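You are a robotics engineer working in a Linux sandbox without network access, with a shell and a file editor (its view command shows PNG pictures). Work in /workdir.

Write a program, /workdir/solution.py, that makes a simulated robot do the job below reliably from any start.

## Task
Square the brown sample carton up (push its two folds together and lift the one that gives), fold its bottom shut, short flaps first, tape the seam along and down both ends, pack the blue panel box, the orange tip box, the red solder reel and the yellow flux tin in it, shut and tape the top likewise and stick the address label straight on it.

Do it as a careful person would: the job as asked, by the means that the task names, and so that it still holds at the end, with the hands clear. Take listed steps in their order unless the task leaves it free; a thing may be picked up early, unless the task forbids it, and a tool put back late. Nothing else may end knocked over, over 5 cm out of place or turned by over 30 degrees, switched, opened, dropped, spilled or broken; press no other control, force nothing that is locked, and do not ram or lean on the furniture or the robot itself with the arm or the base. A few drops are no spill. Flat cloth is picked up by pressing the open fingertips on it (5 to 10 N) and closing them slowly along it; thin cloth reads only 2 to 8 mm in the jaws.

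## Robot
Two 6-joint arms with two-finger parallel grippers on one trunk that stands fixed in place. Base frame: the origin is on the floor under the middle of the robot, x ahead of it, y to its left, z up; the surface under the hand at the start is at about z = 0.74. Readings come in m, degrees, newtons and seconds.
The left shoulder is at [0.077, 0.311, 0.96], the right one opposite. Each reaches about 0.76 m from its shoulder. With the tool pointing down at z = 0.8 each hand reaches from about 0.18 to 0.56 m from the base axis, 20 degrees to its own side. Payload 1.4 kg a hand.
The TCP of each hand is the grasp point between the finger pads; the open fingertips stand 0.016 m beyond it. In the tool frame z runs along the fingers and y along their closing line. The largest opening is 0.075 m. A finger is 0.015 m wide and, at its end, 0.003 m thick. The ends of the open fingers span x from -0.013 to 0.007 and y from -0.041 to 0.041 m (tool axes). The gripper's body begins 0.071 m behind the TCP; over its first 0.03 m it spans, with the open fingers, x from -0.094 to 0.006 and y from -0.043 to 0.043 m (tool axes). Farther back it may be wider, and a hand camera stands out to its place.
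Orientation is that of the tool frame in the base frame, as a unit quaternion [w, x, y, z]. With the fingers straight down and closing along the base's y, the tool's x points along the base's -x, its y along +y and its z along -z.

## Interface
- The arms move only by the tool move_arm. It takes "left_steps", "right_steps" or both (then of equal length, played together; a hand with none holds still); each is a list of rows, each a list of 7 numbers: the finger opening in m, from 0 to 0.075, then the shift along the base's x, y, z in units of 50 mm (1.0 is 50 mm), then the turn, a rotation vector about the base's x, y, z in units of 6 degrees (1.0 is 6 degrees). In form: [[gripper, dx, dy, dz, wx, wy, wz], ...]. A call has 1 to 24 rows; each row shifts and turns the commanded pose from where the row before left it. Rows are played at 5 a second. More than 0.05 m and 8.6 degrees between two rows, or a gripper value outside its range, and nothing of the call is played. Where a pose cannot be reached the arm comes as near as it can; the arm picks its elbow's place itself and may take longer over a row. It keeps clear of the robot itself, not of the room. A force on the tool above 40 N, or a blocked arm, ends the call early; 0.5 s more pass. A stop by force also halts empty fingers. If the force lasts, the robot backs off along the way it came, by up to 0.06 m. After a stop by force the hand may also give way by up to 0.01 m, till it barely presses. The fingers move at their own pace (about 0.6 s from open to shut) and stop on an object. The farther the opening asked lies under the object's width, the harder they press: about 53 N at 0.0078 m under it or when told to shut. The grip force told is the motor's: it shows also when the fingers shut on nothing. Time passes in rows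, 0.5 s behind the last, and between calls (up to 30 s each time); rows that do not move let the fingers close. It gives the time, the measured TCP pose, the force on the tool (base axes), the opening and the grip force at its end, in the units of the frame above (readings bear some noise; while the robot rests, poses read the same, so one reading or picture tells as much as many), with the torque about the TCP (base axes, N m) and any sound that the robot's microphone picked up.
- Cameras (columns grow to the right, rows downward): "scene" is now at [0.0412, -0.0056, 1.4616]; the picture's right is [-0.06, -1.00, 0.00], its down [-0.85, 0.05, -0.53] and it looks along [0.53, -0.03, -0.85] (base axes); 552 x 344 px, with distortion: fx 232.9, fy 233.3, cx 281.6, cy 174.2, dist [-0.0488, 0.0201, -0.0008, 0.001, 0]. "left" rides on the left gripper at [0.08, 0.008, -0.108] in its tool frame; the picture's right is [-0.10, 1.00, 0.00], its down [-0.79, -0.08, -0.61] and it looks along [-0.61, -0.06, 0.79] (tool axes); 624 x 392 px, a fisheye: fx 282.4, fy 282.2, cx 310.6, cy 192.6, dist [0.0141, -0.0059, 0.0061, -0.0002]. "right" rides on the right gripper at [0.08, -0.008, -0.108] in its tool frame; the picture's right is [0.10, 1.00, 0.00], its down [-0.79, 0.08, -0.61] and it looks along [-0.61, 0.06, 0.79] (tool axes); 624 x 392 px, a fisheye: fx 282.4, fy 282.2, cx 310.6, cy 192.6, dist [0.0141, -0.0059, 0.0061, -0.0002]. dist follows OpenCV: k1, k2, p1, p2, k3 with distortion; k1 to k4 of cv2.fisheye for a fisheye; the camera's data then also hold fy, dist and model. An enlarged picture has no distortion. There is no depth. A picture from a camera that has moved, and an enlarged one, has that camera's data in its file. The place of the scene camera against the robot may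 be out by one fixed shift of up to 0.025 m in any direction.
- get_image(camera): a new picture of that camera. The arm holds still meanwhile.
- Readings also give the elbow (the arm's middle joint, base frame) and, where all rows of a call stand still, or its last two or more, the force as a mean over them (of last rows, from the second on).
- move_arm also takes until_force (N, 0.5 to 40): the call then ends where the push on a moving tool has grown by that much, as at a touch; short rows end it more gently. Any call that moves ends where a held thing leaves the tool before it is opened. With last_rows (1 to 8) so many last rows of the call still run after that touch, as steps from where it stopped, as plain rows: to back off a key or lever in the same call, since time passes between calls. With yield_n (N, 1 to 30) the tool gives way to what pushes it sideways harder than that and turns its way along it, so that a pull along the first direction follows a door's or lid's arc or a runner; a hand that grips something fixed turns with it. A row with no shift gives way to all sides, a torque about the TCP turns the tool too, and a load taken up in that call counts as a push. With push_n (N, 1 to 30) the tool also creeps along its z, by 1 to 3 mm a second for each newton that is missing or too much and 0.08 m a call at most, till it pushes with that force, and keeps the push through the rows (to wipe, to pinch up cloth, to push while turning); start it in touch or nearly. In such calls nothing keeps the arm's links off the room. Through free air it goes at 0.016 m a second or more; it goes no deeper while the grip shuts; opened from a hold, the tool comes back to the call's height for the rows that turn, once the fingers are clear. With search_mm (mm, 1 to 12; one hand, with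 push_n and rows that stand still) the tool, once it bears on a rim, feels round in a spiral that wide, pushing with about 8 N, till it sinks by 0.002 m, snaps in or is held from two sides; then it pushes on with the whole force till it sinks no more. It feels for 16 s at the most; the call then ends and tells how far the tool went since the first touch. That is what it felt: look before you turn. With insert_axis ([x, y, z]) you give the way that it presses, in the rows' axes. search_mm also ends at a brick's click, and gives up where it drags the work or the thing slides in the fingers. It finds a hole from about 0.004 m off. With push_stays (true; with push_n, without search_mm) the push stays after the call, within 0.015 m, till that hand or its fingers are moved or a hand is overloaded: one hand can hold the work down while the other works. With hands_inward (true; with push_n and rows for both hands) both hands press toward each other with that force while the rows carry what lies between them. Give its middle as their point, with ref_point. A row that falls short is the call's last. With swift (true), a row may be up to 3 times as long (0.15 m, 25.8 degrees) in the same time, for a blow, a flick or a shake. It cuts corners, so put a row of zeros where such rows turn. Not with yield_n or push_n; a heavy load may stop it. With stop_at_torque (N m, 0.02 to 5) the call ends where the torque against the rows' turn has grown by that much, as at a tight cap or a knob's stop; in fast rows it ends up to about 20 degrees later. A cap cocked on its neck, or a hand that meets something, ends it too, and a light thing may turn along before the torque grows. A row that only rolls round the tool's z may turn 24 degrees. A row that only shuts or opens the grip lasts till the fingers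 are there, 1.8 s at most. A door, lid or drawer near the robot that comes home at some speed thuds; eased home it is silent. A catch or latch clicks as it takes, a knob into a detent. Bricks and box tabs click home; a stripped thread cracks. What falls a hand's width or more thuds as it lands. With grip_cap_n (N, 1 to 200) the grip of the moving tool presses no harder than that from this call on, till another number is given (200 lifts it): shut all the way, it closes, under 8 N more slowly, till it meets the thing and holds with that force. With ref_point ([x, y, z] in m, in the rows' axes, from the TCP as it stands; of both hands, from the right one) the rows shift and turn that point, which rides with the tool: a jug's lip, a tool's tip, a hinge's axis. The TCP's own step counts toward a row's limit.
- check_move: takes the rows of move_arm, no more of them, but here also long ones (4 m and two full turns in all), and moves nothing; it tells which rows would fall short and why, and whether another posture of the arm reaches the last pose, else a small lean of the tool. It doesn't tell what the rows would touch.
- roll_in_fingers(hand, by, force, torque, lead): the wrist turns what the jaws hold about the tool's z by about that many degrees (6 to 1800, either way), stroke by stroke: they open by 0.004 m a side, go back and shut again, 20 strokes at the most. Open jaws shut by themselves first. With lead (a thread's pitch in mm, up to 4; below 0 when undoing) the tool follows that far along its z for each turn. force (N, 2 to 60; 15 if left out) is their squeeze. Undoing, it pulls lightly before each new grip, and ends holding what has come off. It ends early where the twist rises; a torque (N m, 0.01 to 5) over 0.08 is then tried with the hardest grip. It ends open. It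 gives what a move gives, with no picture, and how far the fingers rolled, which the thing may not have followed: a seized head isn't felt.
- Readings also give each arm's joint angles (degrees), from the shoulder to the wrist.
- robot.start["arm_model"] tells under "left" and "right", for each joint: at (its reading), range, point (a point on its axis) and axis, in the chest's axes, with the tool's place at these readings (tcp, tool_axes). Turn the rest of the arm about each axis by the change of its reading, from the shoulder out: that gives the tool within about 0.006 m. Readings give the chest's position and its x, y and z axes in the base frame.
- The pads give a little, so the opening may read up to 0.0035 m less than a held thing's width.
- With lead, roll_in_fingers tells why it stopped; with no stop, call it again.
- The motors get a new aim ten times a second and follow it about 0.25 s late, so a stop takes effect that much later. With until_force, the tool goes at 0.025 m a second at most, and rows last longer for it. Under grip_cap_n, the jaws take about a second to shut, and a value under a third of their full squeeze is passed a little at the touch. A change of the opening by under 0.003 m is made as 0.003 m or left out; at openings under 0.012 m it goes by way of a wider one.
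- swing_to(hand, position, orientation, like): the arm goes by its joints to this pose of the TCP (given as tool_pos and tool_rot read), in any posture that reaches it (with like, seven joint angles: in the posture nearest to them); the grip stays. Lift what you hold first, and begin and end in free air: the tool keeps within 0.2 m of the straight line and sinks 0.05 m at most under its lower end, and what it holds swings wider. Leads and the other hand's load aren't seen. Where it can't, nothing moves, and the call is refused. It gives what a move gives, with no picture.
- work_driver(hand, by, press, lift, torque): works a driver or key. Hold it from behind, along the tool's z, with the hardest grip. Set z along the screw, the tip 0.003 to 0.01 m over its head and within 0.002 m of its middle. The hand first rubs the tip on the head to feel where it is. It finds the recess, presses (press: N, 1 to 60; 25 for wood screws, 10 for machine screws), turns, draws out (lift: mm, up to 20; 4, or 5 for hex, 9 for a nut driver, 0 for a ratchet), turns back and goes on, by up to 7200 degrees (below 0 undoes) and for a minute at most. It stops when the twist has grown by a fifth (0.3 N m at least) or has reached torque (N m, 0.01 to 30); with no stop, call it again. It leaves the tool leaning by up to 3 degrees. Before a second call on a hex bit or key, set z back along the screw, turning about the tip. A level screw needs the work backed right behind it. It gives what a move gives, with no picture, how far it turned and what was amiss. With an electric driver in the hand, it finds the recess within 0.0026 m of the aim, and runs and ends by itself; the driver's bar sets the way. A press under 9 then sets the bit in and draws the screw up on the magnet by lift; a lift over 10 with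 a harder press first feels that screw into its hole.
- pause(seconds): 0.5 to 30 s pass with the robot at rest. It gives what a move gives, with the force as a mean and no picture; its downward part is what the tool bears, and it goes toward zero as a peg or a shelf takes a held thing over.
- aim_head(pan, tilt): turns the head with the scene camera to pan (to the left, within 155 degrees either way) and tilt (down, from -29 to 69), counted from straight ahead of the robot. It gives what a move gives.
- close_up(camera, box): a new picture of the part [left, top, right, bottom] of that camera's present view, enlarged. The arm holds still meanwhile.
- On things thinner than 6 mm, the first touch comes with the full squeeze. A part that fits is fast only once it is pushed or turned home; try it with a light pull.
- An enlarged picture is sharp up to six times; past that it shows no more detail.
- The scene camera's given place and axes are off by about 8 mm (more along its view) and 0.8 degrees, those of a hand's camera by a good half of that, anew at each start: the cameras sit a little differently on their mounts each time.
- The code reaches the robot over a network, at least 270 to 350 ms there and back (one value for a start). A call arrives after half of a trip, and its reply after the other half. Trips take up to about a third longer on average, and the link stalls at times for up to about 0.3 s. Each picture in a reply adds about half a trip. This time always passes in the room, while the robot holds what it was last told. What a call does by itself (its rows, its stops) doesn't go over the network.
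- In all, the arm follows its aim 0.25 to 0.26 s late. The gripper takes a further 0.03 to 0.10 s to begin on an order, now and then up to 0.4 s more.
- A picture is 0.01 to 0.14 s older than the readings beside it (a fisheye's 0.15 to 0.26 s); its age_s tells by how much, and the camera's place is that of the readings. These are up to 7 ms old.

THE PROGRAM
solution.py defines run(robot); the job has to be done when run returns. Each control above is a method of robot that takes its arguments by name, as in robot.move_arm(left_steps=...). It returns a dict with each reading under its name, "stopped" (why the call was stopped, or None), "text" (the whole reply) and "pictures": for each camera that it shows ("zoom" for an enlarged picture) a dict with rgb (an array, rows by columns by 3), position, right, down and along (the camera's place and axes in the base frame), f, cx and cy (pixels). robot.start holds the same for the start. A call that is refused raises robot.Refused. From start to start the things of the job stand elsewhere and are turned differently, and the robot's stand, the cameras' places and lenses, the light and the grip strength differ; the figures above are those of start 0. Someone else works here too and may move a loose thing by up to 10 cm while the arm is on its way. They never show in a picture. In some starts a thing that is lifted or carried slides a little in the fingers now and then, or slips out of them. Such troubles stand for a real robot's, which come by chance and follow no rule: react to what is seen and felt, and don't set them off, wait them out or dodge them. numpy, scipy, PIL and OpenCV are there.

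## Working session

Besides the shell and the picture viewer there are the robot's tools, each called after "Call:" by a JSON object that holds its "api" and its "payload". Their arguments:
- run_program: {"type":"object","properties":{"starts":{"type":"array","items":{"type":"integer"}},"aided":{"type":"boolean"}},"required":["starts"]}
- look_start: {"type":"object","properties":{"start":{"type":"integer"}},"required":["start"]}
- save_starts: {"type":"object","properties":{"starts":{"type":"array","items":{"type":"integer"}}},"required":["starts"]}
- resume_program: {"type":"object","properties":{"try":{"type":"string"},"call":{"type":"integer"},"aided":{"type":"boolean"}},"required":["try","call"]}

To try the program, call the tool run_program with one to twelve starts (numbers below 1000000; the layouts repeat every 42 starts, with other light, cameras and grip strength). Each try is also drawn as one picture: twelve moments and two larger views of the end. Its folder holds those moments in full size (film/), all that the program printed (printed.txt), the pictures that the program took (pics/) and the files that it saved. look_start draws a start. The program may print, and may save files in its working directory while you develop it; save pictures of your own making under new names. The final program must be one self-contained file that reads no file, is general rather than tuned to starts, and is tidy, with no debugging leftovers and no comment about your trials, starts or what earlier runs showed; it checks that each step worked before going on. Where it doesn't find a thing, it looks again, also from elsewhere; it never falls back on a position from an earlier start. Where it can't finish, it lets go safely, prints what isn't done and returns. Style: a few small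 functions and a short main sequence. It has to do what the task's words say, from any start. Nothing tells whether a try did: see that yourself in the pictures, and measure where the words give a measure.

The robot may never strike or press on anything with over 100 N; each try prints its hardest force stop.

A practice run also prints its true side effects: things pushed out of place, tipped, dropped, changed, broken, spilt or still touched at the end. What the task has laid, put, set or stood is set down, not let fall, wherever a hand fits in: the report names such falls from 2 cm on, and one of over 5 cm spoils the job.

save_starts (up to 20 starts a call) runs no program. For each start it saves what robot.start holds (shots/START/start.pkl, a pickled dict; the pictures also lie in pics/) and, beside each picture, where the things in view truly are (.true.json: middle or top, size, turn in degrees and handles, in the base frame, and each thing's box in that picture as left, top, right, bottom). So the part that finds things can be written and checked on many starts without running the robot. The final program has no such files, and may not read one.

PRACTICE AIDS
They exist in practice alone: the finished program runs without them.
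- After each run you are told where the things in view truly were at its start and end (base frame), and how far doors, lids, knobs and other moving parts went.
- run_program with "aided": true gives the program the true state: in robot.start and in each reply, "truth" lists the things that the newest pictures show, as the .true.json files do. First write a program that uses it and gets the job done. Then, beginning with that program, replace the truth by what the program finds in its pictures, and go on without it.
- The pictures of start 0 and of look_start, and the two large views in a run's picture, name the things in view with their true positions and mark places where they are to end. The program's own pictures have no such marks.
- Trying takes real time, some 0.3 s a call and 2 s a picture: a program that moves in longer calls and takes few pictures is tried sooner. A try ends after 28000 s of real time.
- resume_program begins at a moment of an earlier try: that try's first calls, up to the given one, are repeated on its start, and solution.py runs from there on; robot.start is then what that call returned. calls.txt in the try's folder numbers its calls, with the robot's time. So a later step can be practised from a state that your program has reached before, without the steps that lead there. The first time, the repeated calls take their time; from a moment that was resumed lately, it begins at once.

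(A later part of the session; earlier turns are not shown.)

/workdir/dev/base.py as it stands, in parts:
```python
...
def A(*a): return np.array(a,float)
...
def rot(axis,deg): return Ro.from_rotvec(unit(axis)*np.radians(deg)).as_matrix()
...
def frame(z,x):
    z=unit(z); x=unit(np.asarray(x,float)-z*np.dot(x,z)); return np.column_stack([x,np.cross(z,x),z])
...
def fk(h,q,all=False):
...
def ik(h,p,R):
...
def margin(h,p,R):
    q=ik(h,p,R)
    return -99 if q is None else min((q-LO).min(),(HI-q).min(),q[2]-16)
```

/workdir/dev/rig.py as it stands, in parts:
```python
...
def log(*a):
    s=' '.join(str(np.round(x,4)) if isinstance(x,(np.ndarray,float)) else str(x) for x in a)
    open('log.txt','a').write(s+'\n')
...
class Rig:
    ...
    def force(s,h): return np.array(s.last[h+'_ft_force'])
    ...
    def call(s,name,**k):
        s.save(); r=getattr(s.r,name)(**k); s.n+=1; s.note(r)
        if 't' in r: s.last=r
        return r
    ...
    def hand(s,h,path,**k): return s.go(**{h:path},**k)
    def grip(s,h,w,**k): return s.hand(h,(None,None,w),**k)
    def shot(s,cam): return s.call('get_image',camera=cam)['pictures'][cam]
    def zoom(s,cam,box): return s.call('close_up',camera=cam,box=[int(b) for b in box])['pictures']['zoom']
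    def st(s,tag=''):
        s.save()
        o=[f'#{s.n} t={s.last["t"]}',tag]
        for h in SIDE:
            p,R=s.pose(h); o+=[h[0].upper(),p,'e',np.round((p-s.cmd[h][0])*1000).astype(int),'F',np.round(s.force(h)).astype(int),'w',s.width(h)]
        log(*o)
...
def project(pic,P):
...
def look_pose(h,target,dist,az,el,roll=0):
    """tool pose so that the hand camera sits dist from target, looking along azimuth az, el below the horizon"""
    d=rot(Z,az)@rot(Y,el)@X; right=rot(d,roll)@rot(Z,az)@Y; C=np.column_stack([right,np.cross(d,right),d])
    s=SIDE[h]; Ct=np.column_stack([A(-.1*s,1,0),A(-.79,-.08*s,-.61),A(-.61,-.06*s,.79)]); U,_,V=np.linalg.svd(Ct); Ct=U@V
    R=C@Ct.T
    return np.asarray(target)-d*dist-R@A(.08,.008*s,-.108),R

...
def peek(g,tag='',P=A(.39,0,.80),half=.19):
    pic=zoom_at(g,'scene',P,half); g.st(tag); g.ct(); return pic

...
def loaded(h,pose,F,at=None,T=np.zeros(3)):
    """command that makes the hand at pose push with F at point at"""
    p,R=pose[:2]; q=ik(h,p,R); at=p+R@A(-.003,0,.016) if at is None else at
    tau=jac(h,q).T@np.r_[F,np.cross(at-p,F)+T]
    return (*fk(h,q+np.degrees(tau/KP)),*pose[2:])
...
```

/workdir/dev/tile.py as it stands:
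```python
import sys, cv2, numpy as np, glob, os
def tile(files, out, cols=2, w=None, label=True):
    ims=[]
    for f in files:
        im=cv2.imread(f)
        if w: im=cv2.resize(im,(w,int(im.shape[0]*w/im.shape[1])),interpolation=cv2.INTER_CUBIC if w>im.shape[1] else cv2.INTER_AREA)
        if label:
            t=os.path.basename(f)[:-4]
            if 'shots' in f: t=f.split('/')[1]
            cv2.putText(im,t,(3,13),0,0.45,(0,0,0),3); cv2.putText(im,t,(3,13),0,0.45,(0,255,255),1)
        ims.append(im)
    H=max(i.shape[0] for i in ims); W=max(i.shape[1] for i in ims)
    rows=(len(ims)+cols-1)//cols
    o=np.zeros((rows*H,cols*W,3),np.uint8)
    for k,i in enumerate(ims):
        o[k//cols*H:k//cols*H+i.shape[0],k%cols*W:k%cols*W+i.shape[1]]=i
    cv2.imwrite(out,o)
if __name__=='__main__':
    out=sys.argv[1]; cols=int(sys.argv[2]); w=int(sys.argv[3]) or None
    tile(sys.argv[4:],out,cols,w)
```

View /workdir/view/a.png

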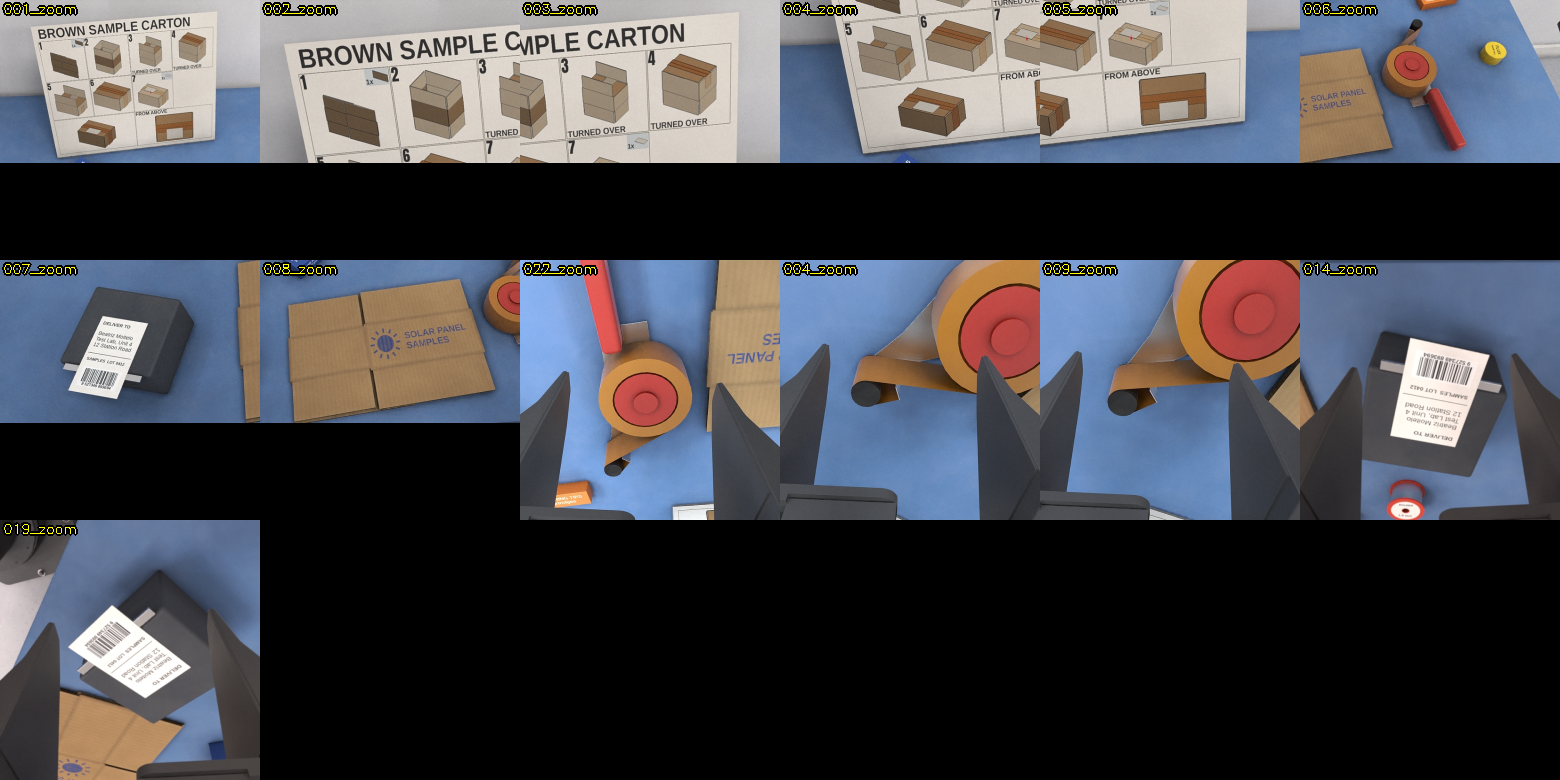

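```bash
cd /workdir && python3 dev/tile.py view/a.png 3 600 runs/003*/pics/022_zoom.png runs/004*/pics/004_zoom.png runs/004*/pics/009_zoom.png runs/002*/pics/003_zoom.png runs/002*/pics/004_zoom.png runs/002*/pics/005_zoom.png
```

```text
(no output)
```

View /workdir/view/a.png

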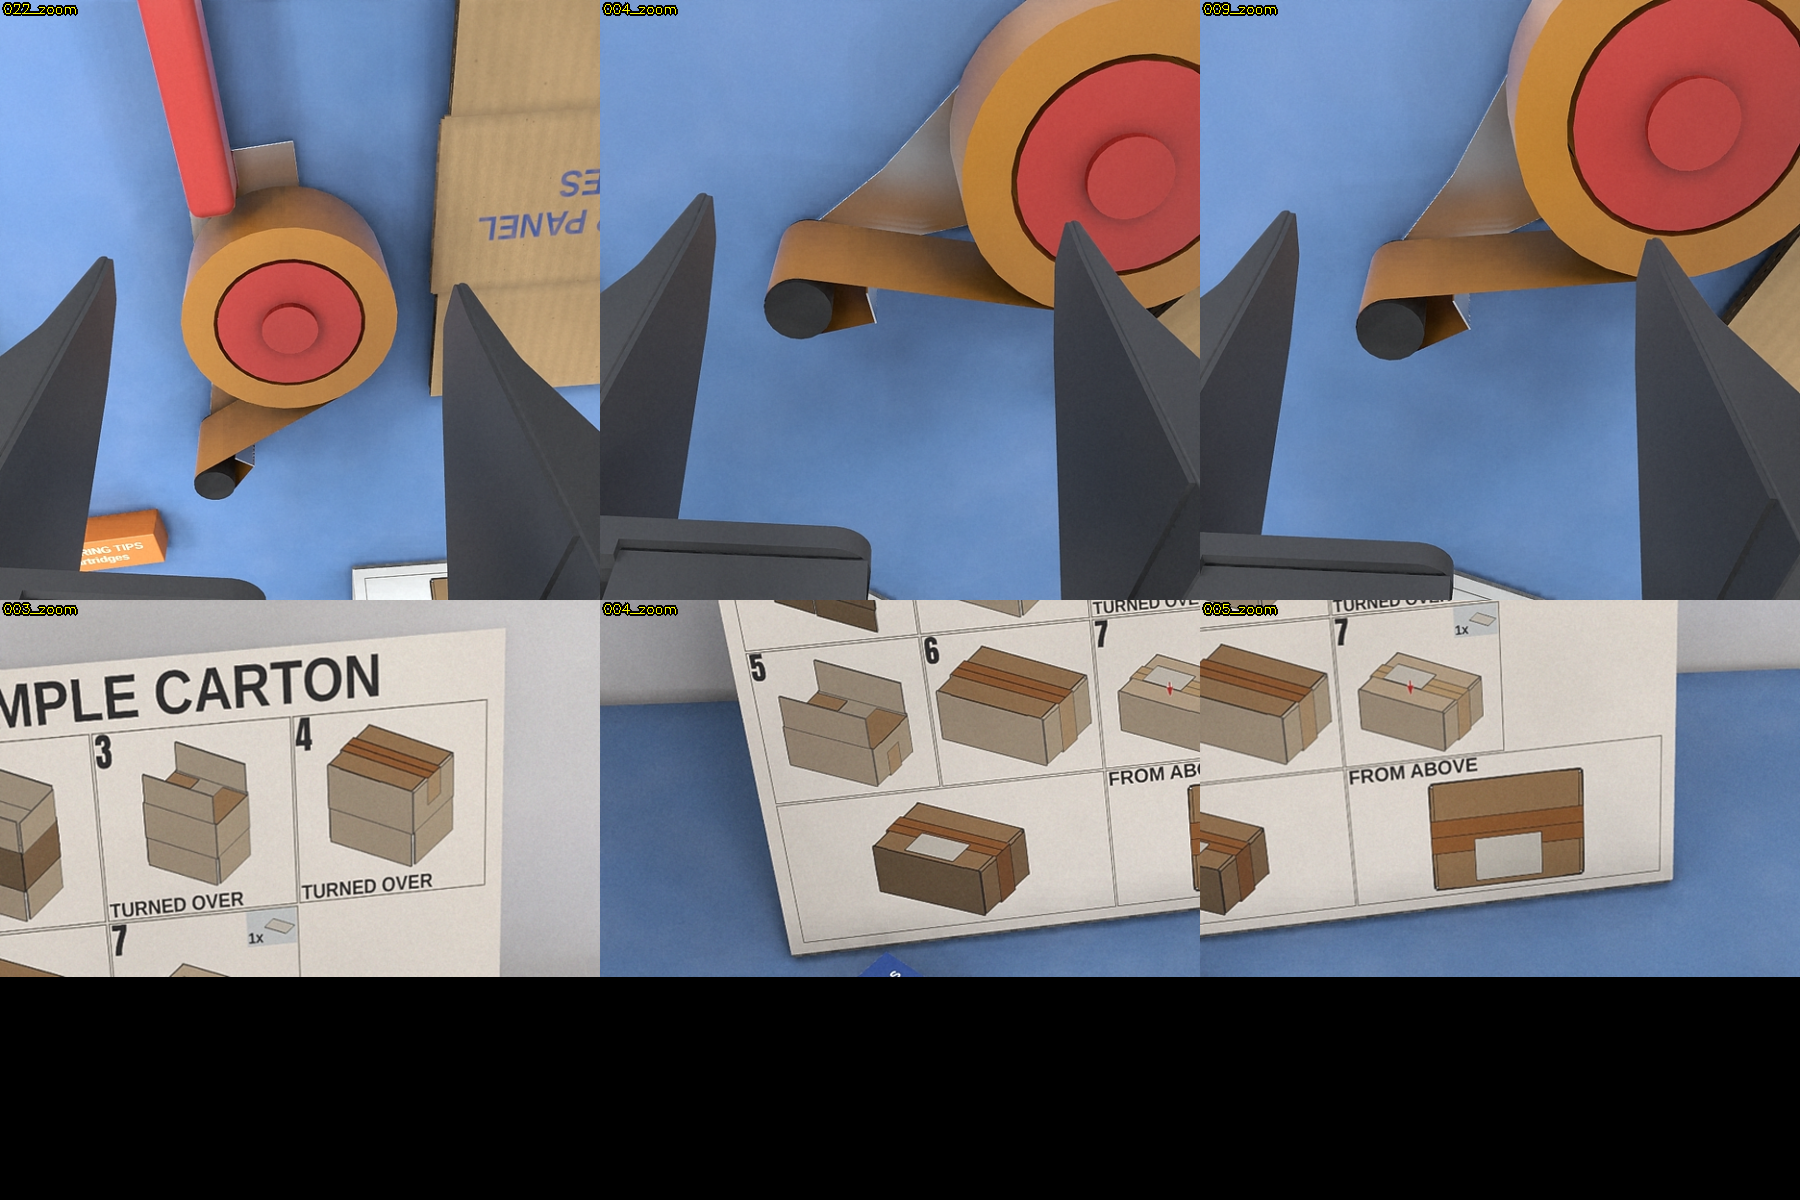

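```bash
cd /workdir && cat > dev/s1.py <<'E'
import sys; sys.path.insert(0,'dev')
from base import *
import itertools
ROL=A(.141,-.05,0)
def grasp(phi,flip,gx=-.06):
    z=A(np.sin(np.radians(phi)),0,-np.cos(np.radians(phi)))
    R=frame(z,X if flip else -X)
    return A(gx,-.017,0),R
def gunpose(P,m,beta):
    # m: moving direction, beta: lean of the handle toward m from vertical
    b=np.radians(beta); x=-(np.cos(b)*Z+np.sin(b)*m); y=np.sin(b)*Z-np.cos(b)*m
    R=np.column_stack([x,y,np.cross(x,y)]); return P-R@ROL,R
def path(c,m,top):
    o=[]
    for s,dz,b in [(-.14,-.05,-5),(-.1225,-.05,-5),(-.1225,.012,0),(0,.012,20),(.1225,.012,40),(.1225,-.05,45),(.1225,-.05,20),(.16,-.05,20)]:
        o.append(gunpose(A(*c,top+dz)+s*m,m,b))
    return o
res=[]
for flip in (0,1):
  for phi in (-30,-15,0,15,30,45,60):
    gp,gR=grasp(phi,flip); best=[]
    for psi in range(0,360,10):
        m=rot(Z,psi)@X
        for cx in np.arange(.30,.56,.04):
            for cy in np.arange(-.16,.17,.04):
                mm=99
                for top in (.914,.842):
                    for p,R in path((cx,cy),m,top):
                        mm=min(mm,margin('right',p+R@gp,R@gR))
                        if mm<-10: break
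                    if mm<-10: break
                best.append((round(mm,1),psi,round(cx,2),round(cy,2)))
    best.sort(reverse=True); print(flip,phi,[tuple(map(float,b)) for b in best[:5]],flush=True)
E
time python3 dev/s1.py
```

```text
0 -30 [(-10.9, 170.0, 0.46, -0.04), (-11.2, 180.0, 0.38, 0.04), (-11.3, 190.0, 0.34, 0.08), (-11.8, 150.0, 0.5, -0.16), (-12.2, 170.0, 0.46, -0.08)]
0 -15 [(-10.3, 180.0, 0.38, -0.04), (-10.5, 200.0, 0.3, 0.04), (-11.4, 190.0, 0.34, 0.0), (-11.7, 180.0, 0.42, -0.04), (-11.8, 160.0, 0.46, -0.16)]
0 0 [(-23.4, 70.0, 0.3, -0.08), (-23.4, 60.0, 0.3, -0.12), (-23.4, 50.0, 0.3, -0.16), (-23.5, 50.0, 0.34, -0.16), (-23.6, 60.0, 0.34, -0.12)]
0 15 [(-10.0, 60.0, 0.34, -0.04), (-10.1, 160.0, 0.3, -0.16), (-10.3, 190.0, 0.34, 0.0), (-10.3, 180.0, 0.38, -0.08), (-10.3, 160.0, 0.46, -0.16)]
0 30 [(-10.1, 50.0, 0.5, 0.12), (-10.2, 160.0, 0.42, -0.08), (-10.2, 160.0, 0.38, -0.08), (-10.2, 150.0, 0.3, -0.12), (-10.3, 160.0, 0.34, -0.08)]
0 45 [(-10.0, 70.0, 0.3, -0.04), (-10.1, 170.0, 0.3, 0.0), (-10.1, 160.0, 0.3, -0.04), (-10.1, 80.0, 0.42, 0.08), (-10.1, 50.0, 0.38, 0.08)]
0 60 [(-10.1, 80.0, 0.5, 0.16), (-10.1, 20.0, 0.42, -0.16), (-10.2, 150.0, 0.34, -0.08), (-10.2, 130.0, 0.3, -0.16), (-10.2, 80.0, 0.46, 0.12)]
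1 -30 [(3.0, 140.0, 0.54, 0.16), (2.8, 130.0, 0.54, 0.16), (-1.0, 140.0, 0.5, 0.16), (-1.1, 130.0, 0.54, 0.12), (-3.7, 140.0, 0.54, 0.12)]
1 -15 [(23.0, 130.0, 0.54, 0.16), (22.7, 140.0, 0.54, 0.16), (19.8, 130.0, 0.54, 0.12), (19.3, 140.0, 0.5, 0.16), (16.9, 140.0, 0.54, 0.12)]
1 0 [(43.5, 140.0, 0.5, 0.16), (42.0, 140.0, 0.46, 0.16), (41.7, 130.0, 0.54, 0.08), (40.8, 130.0, 0.5, 0.12), (40.3, 130.0, 0.54, 0.12)]
1 15 [(49.6, 160.0, 0.34, 0.16), (48.1, 130.0, 0.54, -0.04), (48.0, 140.0, 0.46, 0.04), (47.1, 140.0, 0.46, 0.08), (46.9, 150.0, 0.42, 0.12)]
1 30 [(39.0, 160.0, 0.34, 0.04), (37.9, 130.0, 0.46, -0.16), (37.6, 160.0, 0.34, 0.0), (37.4, 150.0, 0.38, 0.04), (37.1, 150.0, 0.38, 0.0)]
1 45 [(18.0, 140.0, 0.38, -0.04), (17.7, 130.0, 0.38, -0.16), (17.3, 130.0, 0.42, -0.08), (17.0, 140.0, 0.34, -0.12), (16.5, 130.0, 0.42, -0.12)]
1 60 [(-10.2, 40.0, 0.42, 0.04), (-10.3, 150.0, 0.3, -0.12), (-10.3, 50.0, 0.34, 0.08), (-10.5, 60.0, 0.3, -0.12), (-10.5, 50.0, 0.3, -0.08)]
real	0m13.786s
user	0m13.712s
sys	0m0.079s
```

```bash
cd /workdir && cat >> dev/rig.py <<'E'
ROL=A(.141,-.05,0)
def ggrasp(phi,flip,gx,gz=0.):
    z=A(np.sin(np.radians(phi)),0,-np.cos(np.radians(phi)))
    return A(gx,-.017,gz),frame(z,X if flip else -X)
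def gunpose(P,m,beta):
    b=np.radians(beta); x=-(np.cos(b)*Z+np.sin(b)*m); y=np.sin(b)*Z-np.cos(b)*m
    R=np.column_stack([x,y,np.cross(x,y)]); return P-R@ROL,R
def comp(a,b,w=None): return (a[0]+a[1]@b[0],a[1]@b[1],w)
def up(a,dz,w=None): return (a[0]+Z*dz,a[1],w)
def guntruth(g):
    t=g.truth['red tape gun']; return A(*t['centre']),rot(Z,t['yaw'])
def gt(g):
    t=g.truth.get('red tape gun'); log('    gun',t)
E
cat > dev/e7.py <<'E'
def run(robot):
    g=Rig(robot)
    G=guntruth(g); k=ggrasp(20,0,-.085,-.002)
    a=comp(G,k)
    g.hand('right',[up(a,.12,.06),up(a,0)]); g.grip('right',0); g.st('grip')
    c=G[0]+G[1]@A(.037,.0075,0)
    def turned(d): R=rot(Z,d); return c+R@(G[0]-c),R@G[1]
    g.hand('right',[up(comp(turned(d),k),.004) for d in (15,30,45,55)],turn=4); g.st('turned')
    g.grip('right',.06); g.hand('right',up(g.cmd['right'],.12)); 
    peek(g,'t',A(.42,-.3,.78),.16); gt(g)
    G=guntruth(g); k=ggrasp(10,1,-.05,-.004); a=comp(G,k); log('ik',ik('right',*a[:2]))
    q0=ik('right',*g.cmd['right'][:2]); q1=ik('right',*up(a,.12)[:2])
    g.hand('right',[(*fk('right',q0+(q1-q0)*t),.06) for t in np.linspace(0,1,9)[1:]])
    g.hand('right',up(a,0)); g.st('at'); g.shot('right'); g.grip('right',0); g.st('grip')
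    g.hand('right',up(a,.15),step=.015); peek(g,'lift',A(.42,-.3,.92),.16); gt(g); g.shot('right')
    g.call('pause',seconds=2); g.st('pause')
    g.mem['k']=k
    b=comp(gunpose(A(.39,-.10,.86),rot(Z,110)@X,20),k); log('ik',ik('right',*b[:2]))
    q0=ik('right',*g.cmd['right'][:2]); q1=ik('right',*b[:2])
    g.hand('right',[(*fk('right',q0+(q1-q0)*t),0) for t in np.linspace(0,1,9)[1:]],turn=5)
    peek(g,'over',A(.39,-.1,.9),.2); gt(g); g.shot('right')
E
dev/mk dev/e7.py
```

```text
10:39:07
```

Call:
{"api": "run_program", "payload": {"starts": [0], "aided": true}}

```text
start 0: the program ran to its end; ended at 41 s after 19 calls; force stops 0; side effects: so gun is still touched; picture: runs/018_start0/film.png
truly, at the start (base frame, m): brown sample carton middle [0.383, 0.045, 0.742], turned -84.0 degrees; blue panel box middle [0.605, 0.133, 0.759], turned -42.0 degrees; brown sample carton inside top [0.341, 0.041, 0.818], turned -84.0 degrees; orange tip box middle [0.675, -0.425, 0.752], turned 100.0 degrees; red solder reel middle [0.546, 0.259, 0.756], turned 84.0 degrees; yellow flux tin middle [0.498, -0.507, 0.755], turned 174.0 degrees; address label middle [0.324, 0.3, 0.815], turned -103.0 degrees; label feeder middle [0.356, 0.293, 0.777], turned -103.0 degrees; red tape gun middle [0.419, -0.306, 0.769], turned 10.0 degrees; brown sample carton right bottom flap middle [0.32, -0.148, 0.744], turned to -0.0 degrees (shut 90.0, open 0.0); brown sample carton back bottom flap middle [0.313, -0.113, 0.751], turned to 0.0 degrees (shut 90.0, open 0.0); brown sample carton right wall middle [0.402, -0.139, 0.744], turned to 2.0 degrees (shut 90.0, open 0.0)
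truly, at the end (base frame, m): brown sample carton middle [0.383, 0.045, 0.742], turned -84.0 degrees; blue panel box middle [0.605, 0.133, 0.759], turned -42.0 degrees; brown sample carton inside top [0.341, 0.041, 0.818], turned -84.0 degrees; orange tip box middle [0.675, -0.425, 0.752], turned 100.0 degrees; red solder reel middle [0.546, 0.259, 0.756], turned 84.0 degrees; yellow flux tin middle [0.498, -0.507, 0.755], turned 174.0 degrees; address label middle [0.324, 0.3, 0.815], turned -103.0 degrees; red tape gun middle [0.386, -0.102, 0.974], turned -78.0 degrees; brown sample carton back wall middle [0.399, -0.104, 0.751], turned to 178.0 degrees (shut 90.0, open 0.0); brown sample carton back bottom flap middle [0.313, -0.113, 0.751], turned to 0.0 degrees (shut 90.0, open 0.0); label feeder middle [0.356, 0.293, 0.777], turned -103.0 degrees; brown sample carton back top flap middle [0.484, -0.095, 0.751], turned to 0.0 degrees (shut 90.0, open 0.0); brown sample carton front bottom flap middle [0.297, 0.036, 0.742], turned to 0.0 degrees (shut 90.0, open 0.0); brown sample carton left wall middle [0.379, 0.08, 0.748], turned to 2.0 degrees (shut 90.0, open 0.0); brown sample carton left bottom flap middle [0.297, 0.071, 0.748], turned to 0.0 degrees (shut 90.0, open 0.0); brown sample carton front top flap middle [0.469, 0.054, 0.742], turned to 0.0 degrees (shut 90.0, open 0.0)
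truly, parts that move: brown sample carton right bottom flap turns from 90 (shut) to 0 (open) degrees: -0 at the start, -0 to -0 on the way, -0 at the end; brown sample carton back bottom flap turns from 90 (shut) to 0 (open) degrees: 0 at the start, 0 to 0 on the way, 0 at the end; brown sample carton right wall turns from 90 (shut) to 0 (open) degrees: 2 at the start, 2 to 2 on the way, 2 at the end; brown sample carton back wall turns from 90 (shut) to 0 (open) degrees: 178 at the start, 178 to 178 on the way, 178 at the end; brown sample carton back top flap turns from 90 (shut) to 0 (open) degrees: 0 at the start, 0 to 0 on the way, 0 at the end; brown sample carton front bottom flap turns from 90 (shut) to 0 (open) degrees: 0 at the start, 0 to 0 on the way, 0 at the end; brown sample carton left bottom flap turns from 90 (shut) to 0 (open) degrees: 0 at the start, 0 to 0 on the way, 0 at the end; brown sample carton front top flap turns from 90 (shut) to 0 (open) degrees: 0 at the start, 0 to 0 on the way, 0 at the end
```

```bash
cd /workdir && cat $(dev/last)/log.txt; dev/v 3 560
```

```text
#2 t=4.3 grip L [0.2611 0.463  0.9841] e [0 0 0] F [0 0 1] w 0.0751 R [ 0.3388 -0.3374  0.7673] e [1 0 0] F [-1  0  2] w 0.0218
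#3 t=8.2 turned L [0.2611 0.463  0.9841] e [0 0 0] F [-1  1  1] w 0.0751 R [ 0.421  -0.4187  0.7668] e [-4 -6 -4] F [-1  0 -1] w 0.0218
#6 t=11.2 t L [0.2611 0.463  0.9841] e [0 0 0] F [0 0 0] w 0.0751 R [ 0.4236 -0.415   0.8886] e [-1 -2 -2] F [-1  1 -1] w 0.0599
    C [0.383, 0.045, 0.742] -84.0 0 [0.22, 0.096, 0.004] bbf=0 btf=0 bw=178 rbf=0 rw=2
    gun {'name': 'red tape gun', 'centre': [0.444, -0.336, 0.769], 'size': [0.307, 0.125, 0.058], 'yaw': 62.0, 'tilt': 0, 'foot_top_z': [0.74, 0.798], 'handles': [[0.416, -0.427, 0.769]]}
ik [-23.9691  39.0818 106.9916  33.2165  80.025   94.0929]
#9 t=21.5 at L [0.2611 0.463  0.9841] e [0 0 0] F [0 0 0] w 0.0751 R [ 0.4363 -0.3885  0.7671] e [1 0 2] F [-2  0  1] w 0.0599
#11 t=23.5 grip L [0.2611 0.463  0.9841] e [0 0 0] F [ 0  0 -1] w 0.0751 R [ 0.435  -0.3877  0.7665] e [-1  0  1] F [-1  1  1] w 0.0218
#13 t=26.4 lift L [0.2611 0.463  0.9841] e [0 0 0] F [ 1  0 -1] w 0.0751 R [ 0.4288 -0.3938  0.8997] e [ -7  -6 -15] F [ 0  0 -6] w 0.0218
    C [0.383, 0.045, 0.742] -84.0 0 [0.22, 0.096, 0.004] bbf=0 btf=0 bw=178 rbf=0 rw=2
    gun {'name': 'red tape gun', 'centre': [0.441, -0.344, 0.898], 'size': [0.307, 0.125, 0.058], 'yaw': 60.0, 'tilt': 4, 'foot_top_z': [0.859, 0.938], 'handles': [[0.41, -0.434, 0.903]]}
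#15 t=30.3 pause L [0.2611 0.463  0.9841] e [0 0 0] F [0 0 0] w 0.0751 R [ 0.429  -0.3939  0.8996] e [ -7  -6 -15] F [ 1  0 -3] w 0.0218
ik [ 50.6394 -14.9296 137.6548 -21.4311 123.5724 -13.9814]
#18 t=39.5 over L [0.2611 0.463  0.9841] e [0 0 0] F [ 0  0 -1] w 0.0751 R [ 0.3751 -0.0687  1.0217] e [ -7  -2 -29] F [ 1  2 -3] w 0.0218
    C [0.383, 0.045, 0.742] -84.0 0 [0.22, 0.096, 0.004] bbf=0 btf=0 bw=178 fbf=0 ftf=0 lbf=0 lw=2
    gun {'name': 'red tape gun', 'centre': [0.386, -0.102, 0.974], 'size': [0.307, 0.125, 0.058], 'yaw': -78.0, 'tilt': 86, 'foot_top_z': [0.806, 1.141], 'handles': [[0.373, -0.055, 1.055]]}
```

View /workdir/view/a.png

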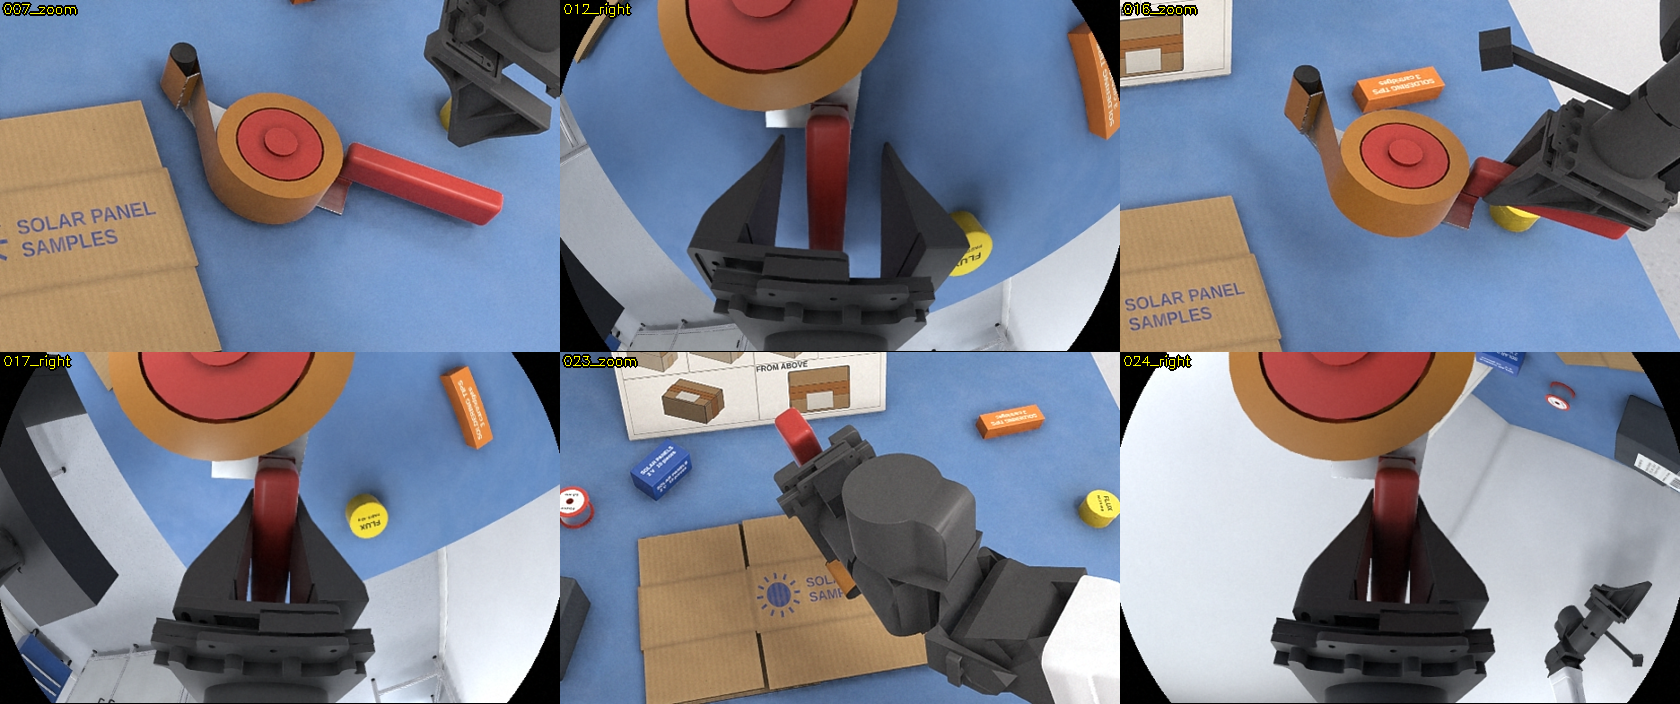

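```bash
cd /workdir && cat >> dev/rig.py <<'E'
GCOM=A(.015,0,-.003)
def gunhand(G,k,F=np.zeros(3),W=4.):
    pose=comp(G,k,0); P=G[0]+G[1]@ROL; c=G[0]+G[1]@GCOM
    return loaded('right',pose,F,P,np.cross(c-P,W*Z)+0) if W==0 else loaded('right',pose,F+W*Z,P,np.cross(c-P,W*Z))
def gunread(g,k):
    p,R=g.pose('right'); Rg=R@k[1].T; return p-Rg@k[0],Rg
def roller(g,k):
    p,R=gunread(g,k); return p+R@ROL
def jmove(g,h,pose,n=8,**k):
    q0=ik(h,*g.cmd[h][:2]); q1=ik(h,*pose[:2]); w=pose[2] if len(pose)>2 else None
    return g.hand(h,[(*fk(h,q0+(q1-q0)*t),w) for t in np.linspace(0,1,n+1)[1:]],**k)
def wrench(g,h):
    q=np.delete(g.last[h+'_joint angles'],2); qc=ik(h,*g.cmd[h][:2]); return np.round(qc-q,1)
E
python3 - <<'E'
import sys; sys.path.insert(0,'/workdir/dev')
exec(open('/workdir/dev/base.py').read()); exec(open('/workdir/dev/rig.py').read())
k=ggrasp(10,1,-.05,-.004); G=gunpose(A(.39,-.10,.86),rot(Z,110)@X,20)
print(gunhand(G,k)[0]-comp(G,k)[0])
for az,el,d in [(-70,25,.3),(-55,25,.28),(-40,30,.25),(-90,25,.28),(-110,25,.28)]:
    p,R=look_pose('left',A(.38,-.08,.78),d,az,el); print(az,p,R[:,2],ik('left',p,R),margin('left',p,R))
    p,R=look_pose('left',A(.38,-.08,.78),d,az,el,180); print('  ',az,p,R[:,2],ik('left',p,R),margin('left',p,R))
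E
```

```text
[0.0046 0.0023 0.0296]
-70 [0.3283 0.0618 0.8478] [ 0.1564 -0.4317 -0.8884] [ 37.8032  14.1496 121.3236  20.9253  75.805  -23.5105] 53.67641225868249
   -70 [0.3291 0.0599 0.852 ] [ 0.3343 -0.9166  0.2193] [  24.7738   87.3403  134.8149 -149.8454   46.2021 -161.8268] -61.84539654984212
-55 [0.3038 0.0287 0.8393] [ 0.2628 -0.3765 -0.8884] [ 46.4851  14.5692 123.5839  14.7799  86.0624  -1.8608] 51.416119573863114
   -55 [0.3051 0.0272 0.8436] [ 0.5602 -0.7988  0.2193] [  44.3543   90.6424  137.1054 -150.6303   79.6563 -171.9238] -62.6302633146928
-40 [ 0.3025 -0.0151  0.8356] [ 0.2906 -0.2448 -0.925 ] [ 52.4884  24.2348 109.4808  24.424   94.6736  17.2932] 63.57604141718434
   -40 [ 0.3044 -0.0165  0.8397] [ 0.7596 -0.6365  0.1335] [  61.1936   83.0187  135.7895 -137.0291  111.0348 -177.2474] -59.24741253367205
-90 [0.3799 0.0528 0.8393] [-0.0007 -0.4591 -0.8884] [ 32.888   27.5763 103.4647  33.3185  67.2993 -48.2475] 54.6815442617613
   -90 [0.3801 0.0508 0.8436] [ 0.0007 -0.9757  0.2193] [  17.0188   87.5442  109.051  -144.0574   21.1368 -138.7209] -56.05743021303962
-110 [0.4253 0.0448 0.8393] [-0.1577 -0.4312 -0.8884] [ 30.0899  41.5337  79.9491  53.3876  63.1188 -72.9774] 34.61242516762715
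   -110 [0.4248 0.0429 0.8436] [-0.333  -0.9171  0.2193] [  15.2029  111.4146   34.3053 -165.9658   13.5192  -63.5011] -77.96582578133871
```

```bash
cd /workdir && cat > dev/e8.py <<'E'
def run(robot):
    g=Rig(robot); k=g.mem['k']; m=rot(Z,96)@X
    T=A(.40,-.10,.78)
    jmove(g,'left',(*look_pose('left',T,.36,-62,22),.075))
    ref=g.shot('left')
    def see(tag):
        P=roller(g,k); u=project(ref,P); h=62
        g.zoom('left',[u[0]-h,u[1]-1.2*h,u[0]+h,u[1]+.8*h]); log(tag,'#',g.n,'roller',P,'F',g.force('right'),'dq',wrench(g,'right'),'C',g.truth.get('C',{}).get('centre'))
    def to(P,b,F=0*Z,**o): g.hand('right',gunhand(gunpose(P,m,b),k,F),step=.008,turn=3,**o)
    P=A(.405,-.16,.7655)
    to(P+.03*Z,20); see('above')
    to(P,20); see('touch')
    to(P,20,-6*Z); see('press')
    to(P+.05*m,20,-6*Z); see('pull5')
    to(P+.10*m,20,-6*Z); see('pull10')
    to(P+.13*m+.03*Z,20); see('lift')
E
dev/state 18 18 && dev/mk dev/_state.py dev/e8.py; tail -3 runs/018*/calls.txt
```

```text
10:40:46
17 39.5 s move_arm
18 39.8 s close_up
19 40.3 s get_image
```

Call:
{"api": "resume_program", "payload": {"try": "018_start0", "call": 18, "aided": true}}

```text
start 0: the program ran to its end; ended at 61 s after 14 calls; force stops 0; side effects: so gun is still touched; picture: runs/019_start0/film.png
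truly, at the start (base frame, m): brown sample carton middle [0.383, 0.045, 0.742], turned -84.0 degrees; blue panel box middle [0.605, 0.133, 0.759], turned -42.0 degrees; brown sample carton inside top [0.341, 0.041, 0.818], turned -84.0 degrees; orange tip box middle [0.675, -0.425, 0.752], turned 100.0 degrees; red solder reel middle [0.546, 0.259, 0.756], turned 84.0 degrees; yellow flux tin middle [0.498, -0.507, 0.755], turned 174.0 degrees; address label middle [0.324, 0.3, 0.815], turned -103.0 degrees; label feeder middle [0.356, 0.293, 0.777], turned -103.0 degrees; red tape gun middle [0.419, -0.306, 0.769], turned 10.0 degrees; brown sample carton right bottom flap middle [0.32, -0.148, 0.744], turned to -0.0 degrees (shut 90.0, open 0.0); brown sample carton back bottom flap middle [0.313, -0.113, 0.751], turned to 0.0 degrees (shut 90.0, open 0.0); brown sample carton right wall middle [0.402, -0.139, 0.744], turned to 2.0 degrees (shut 90.0, open 0.0)
truly, at the end (base frame, m): brown sample carton middle [0.383, 0.045, 0.742], turned -84.0 degrees; blue panel box middle [0.605, 0.133, 0.759], turned -42.0 degrees; brown sample carton inside top [0.341, 0.041, 0.818], turned -84.0 degrees; orange tip box middle [0.675, -0.425, 0.752], turned 100.0 degrees; red solder reel middle [0.546, 0.259, 0.756], turned 84.0 degrees; yellow flux tin middle [0.498, -0.507, 0.755], turned 174.0 degrees; address label middle [0.324, 0.3, 0.815], turned -103.0 degrees; red tape gun middle [0.399, -0.05, 0.915], turned -81.0 degrees; brown sample carton left bottom flap middle [0.297, 0.071, 0.748], turned to 0.0 degrees (shut 90.0, open 0.0); brown sample carton front bottom flap middle [0.297, 0.036, 0.742], turned to 0.0 degrees (shut 90.0, open 0.0); brown sample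 carton left wall middle [0.379, 0.08, 0.748], turned to 2.0 degrees (shut 90.0, open 0.0); brown sample carton left top flap middle [0.461, 0.088, 0.748], turned to 0.0 degrees (shut 90.0, open 0.0); brown sample carton front top flap middle [0.469, 0.054, 0.742], turned to 0.0 degrees (shut 90.0, open 0.0); brown sample carton back wall middle [0.399, -0.104, 0.751], turned to 178.0 degrees (shut 90.0, open 0.0); label feeder middle [0.356, 0.293, 0.777], turned -103.0 degrees; brown sample carton back bottom flap middle [0.313, -0.113, 0.751], turned to 0.0 degrees (shut 90.0, open 0.0)
truly, parts that move: brown sample carton right bottom flap turns from 90 (shut) to 0 (open) degrees: -0 at the start, -0 to -0 on the way, -0 at the end; brown sample carton back bottom flap turns from 90 (shut) to 0 (open) degrees: 0 at the start, 0 to 0 on the way, 0 at the end; brown sample carton right wall turns from 90 (shut) to 0 (open) degrees: 2 at the start, 2 to 2 on the way, 2 at the end; brown sample carton back wall turns from 90 (shut) to 0 (open) degrees: 178 at the start, 178 to 178 on the way, 178 at the end; brown sample carton back top flap turns from 90 (shut) to 0 (open) degrees: 0 at the start, 0 to 0 on the way, 0 at the end; brown sample carton front bottom flap turns from 90 (shut) to 0 (open) degrees: 0 at the start, 0 to 0 on the way, 0 at the end; brown sample carton left bottom flap turns from 90 (shut) to 0 (open) degrees: 0 at the start, 0 to 0 on the way, 0 at the end; brown sample carton front top flap turns from 90 (shut) to 0 (open) degrees: 0 at the start, 0 to 0 on the way, 0 at the end
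```

```bash
cd /workdir && cat $(dev/last)/log.txt; dev/v 4 440
```

```text
above # 22 roller [ 0.4028 -0.1596  0.7954] F [ 0.4 -0.5 -1.4] dq [-0.3 -0.7 -0.9 -4.3  0.7 -1.2] C [0.383, 0.045, 0.742]
touch # 24 roller [ 0.4057 -0.1575  0.7687] F [ 2.5  1.7 -4. ] dq [-0.3 -0.5 -0.8 -3.6  0.5 -1.2] C [0.383, 0.045, 0.746]
press # 26 roller [ 0.404  -0.157   0.7669] F [ 0.  -0.2  3. ] dq [-0.2  1.   0.4  1.3 -0.3  0.1] C [0.383, 0.045, 0.746]
pull5 # 28 roller [ 0.3994 -0.1226  0.7682] F [-1.8 -2.7  4.2] dq [ 0.3  1.1  0.3  0.7 -1.3  1.8] C [0.383, 0.045, 0.746]
pull10 # 30 roller [ 0.3944 -0.074   0.7701] F [-0.7 -2.6  3.2] dq [ 0.1  1.2  0.3  0.7 -1.7  2.2] C [0.383, 0.045, 0.746]
  ! 31 ['right hand out of reach, approached as far as the arm can: row 6 (row 6: the arm would meet the other arm; short by 0.008 m and 1.0 degrees)']
lift # 32 roller [ 0.3857 -0.0544  0.7725] F [ 0.4 -0.1 -5. ] dq [-0.   0.  -0.1  0.1  0.   0.1] C [0.383, 0.045, 0.742]
```

View /workdir/view/a.png

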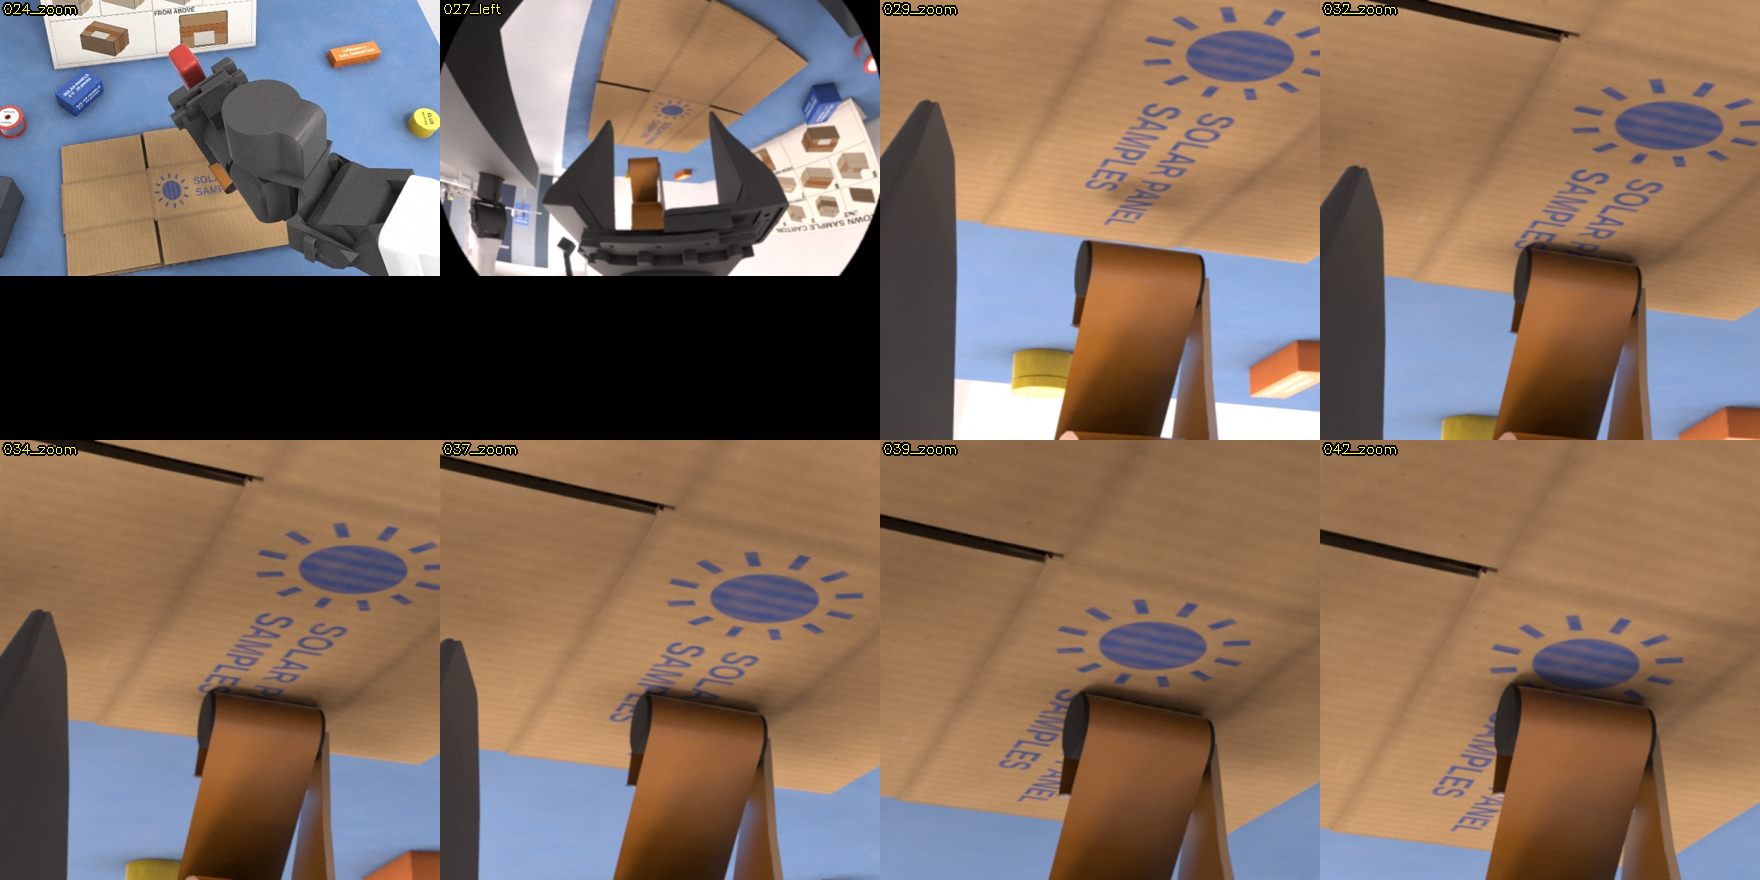

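```bash
cd /workdir && cat > dev/lay.py <<'E'
import json,sys,pickle,numpy as np,cv2
sys.path.insert(0,'dev')
from base import *
def truth(s):
    o={}
    for c in ('left','right','scene'):
        try: d=json.load(open(f'shots/{s}/pics/000_{c}.true.json'))
        except: continue
        for t in (d if isinstance(d,list) else d['things']): o[t['name'].replace('brown sample carton','C')]=t
    return o
if __name__=='__main__':
    S=380; tiles=[]
    for s in range(20):
        T=truth(s); im=np.full((int(.85*S),int(1.3*S)//1,3),255,np.uint8)
        px=lambda p:(int((.65-p[1])*S),int((.85-p[0])*S))
        for x in np.arange(0,.9,.1): cv2.line(im,px((x,.65)),px((x,-.65)),(225,225,225))
        for y in np.arange(-.6,.7,.1): cv2.line(im,px((0,y)),px((.85,y)),(225,225,225) if abs(y)>.01 else (150,150,150))
        def rect(c,yaw,x0,x1,y0,y1,col):
            R=rot(Z,yaw); P=[A(*c)+R@A(x,y,0) for x,y in((x0,y0),(x1,y0),(x1,y1),(x0,y1))]
            cv2.polylines(im,[np.array([px(p) for p in P])],True,col,2)
        for n,col in (('blue panel box',(255,0,0)),('orange tip box',(0,140,255)),('red solder reel',(0,0,255)),('yellow flux tin',(0,200,200)),('label feeder',(0,0,0)),('address label',(150,150,150))):
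            if n in T: t=T[n]; a,b=t['size'][:2]; rect(t['centre'],t['yaw'],-a/2,a/2,-b/2,b/2,col)
        if 'C' in T: t=T['C']; rect(t['centre'],t['yaw'],-.11,.26,-.123,.123,(40,100,150))
        if 'red tape gun' in T:
            t=T['red tape gun']; rect(t['centre'],t['yaw'],-.1535,-.025,-.028,-.006,(0,0,200)); R=rot(Z,t['yaw'])
            cv2.circle(im,px(A(*t['centre'])+R@A(.037,.0075,0)),int(.055*S),(0,100,200),2); cv2.circle(im,px(A(*t['centre'])+R@A(.141,-.05,0)),5,(0,0,0),2)
            x=t['centre'][0]-.2; cv2.line(im,px((x,.65)),px((x,-.65)),(200,120,0))
        for y in(.3,-.3): cv2.circle(im,px((.06,y)),4,(0,0,0),-1)
        cv2.putText(im,str(s),(5,20),0,.6,(0,0,0),2); cv2.rectangle(im,(0,0),(im.shape[1]-1,im.shape[0]-1),(0,0,0)); tiles.append(im)
    cv2.imwrite('view/a.png',np.vstack([np.hstack(tiles[i:i+4]) for i in range(0,20,4)]))
E
python3 dev/lay.py
```

```text
(no output)
```

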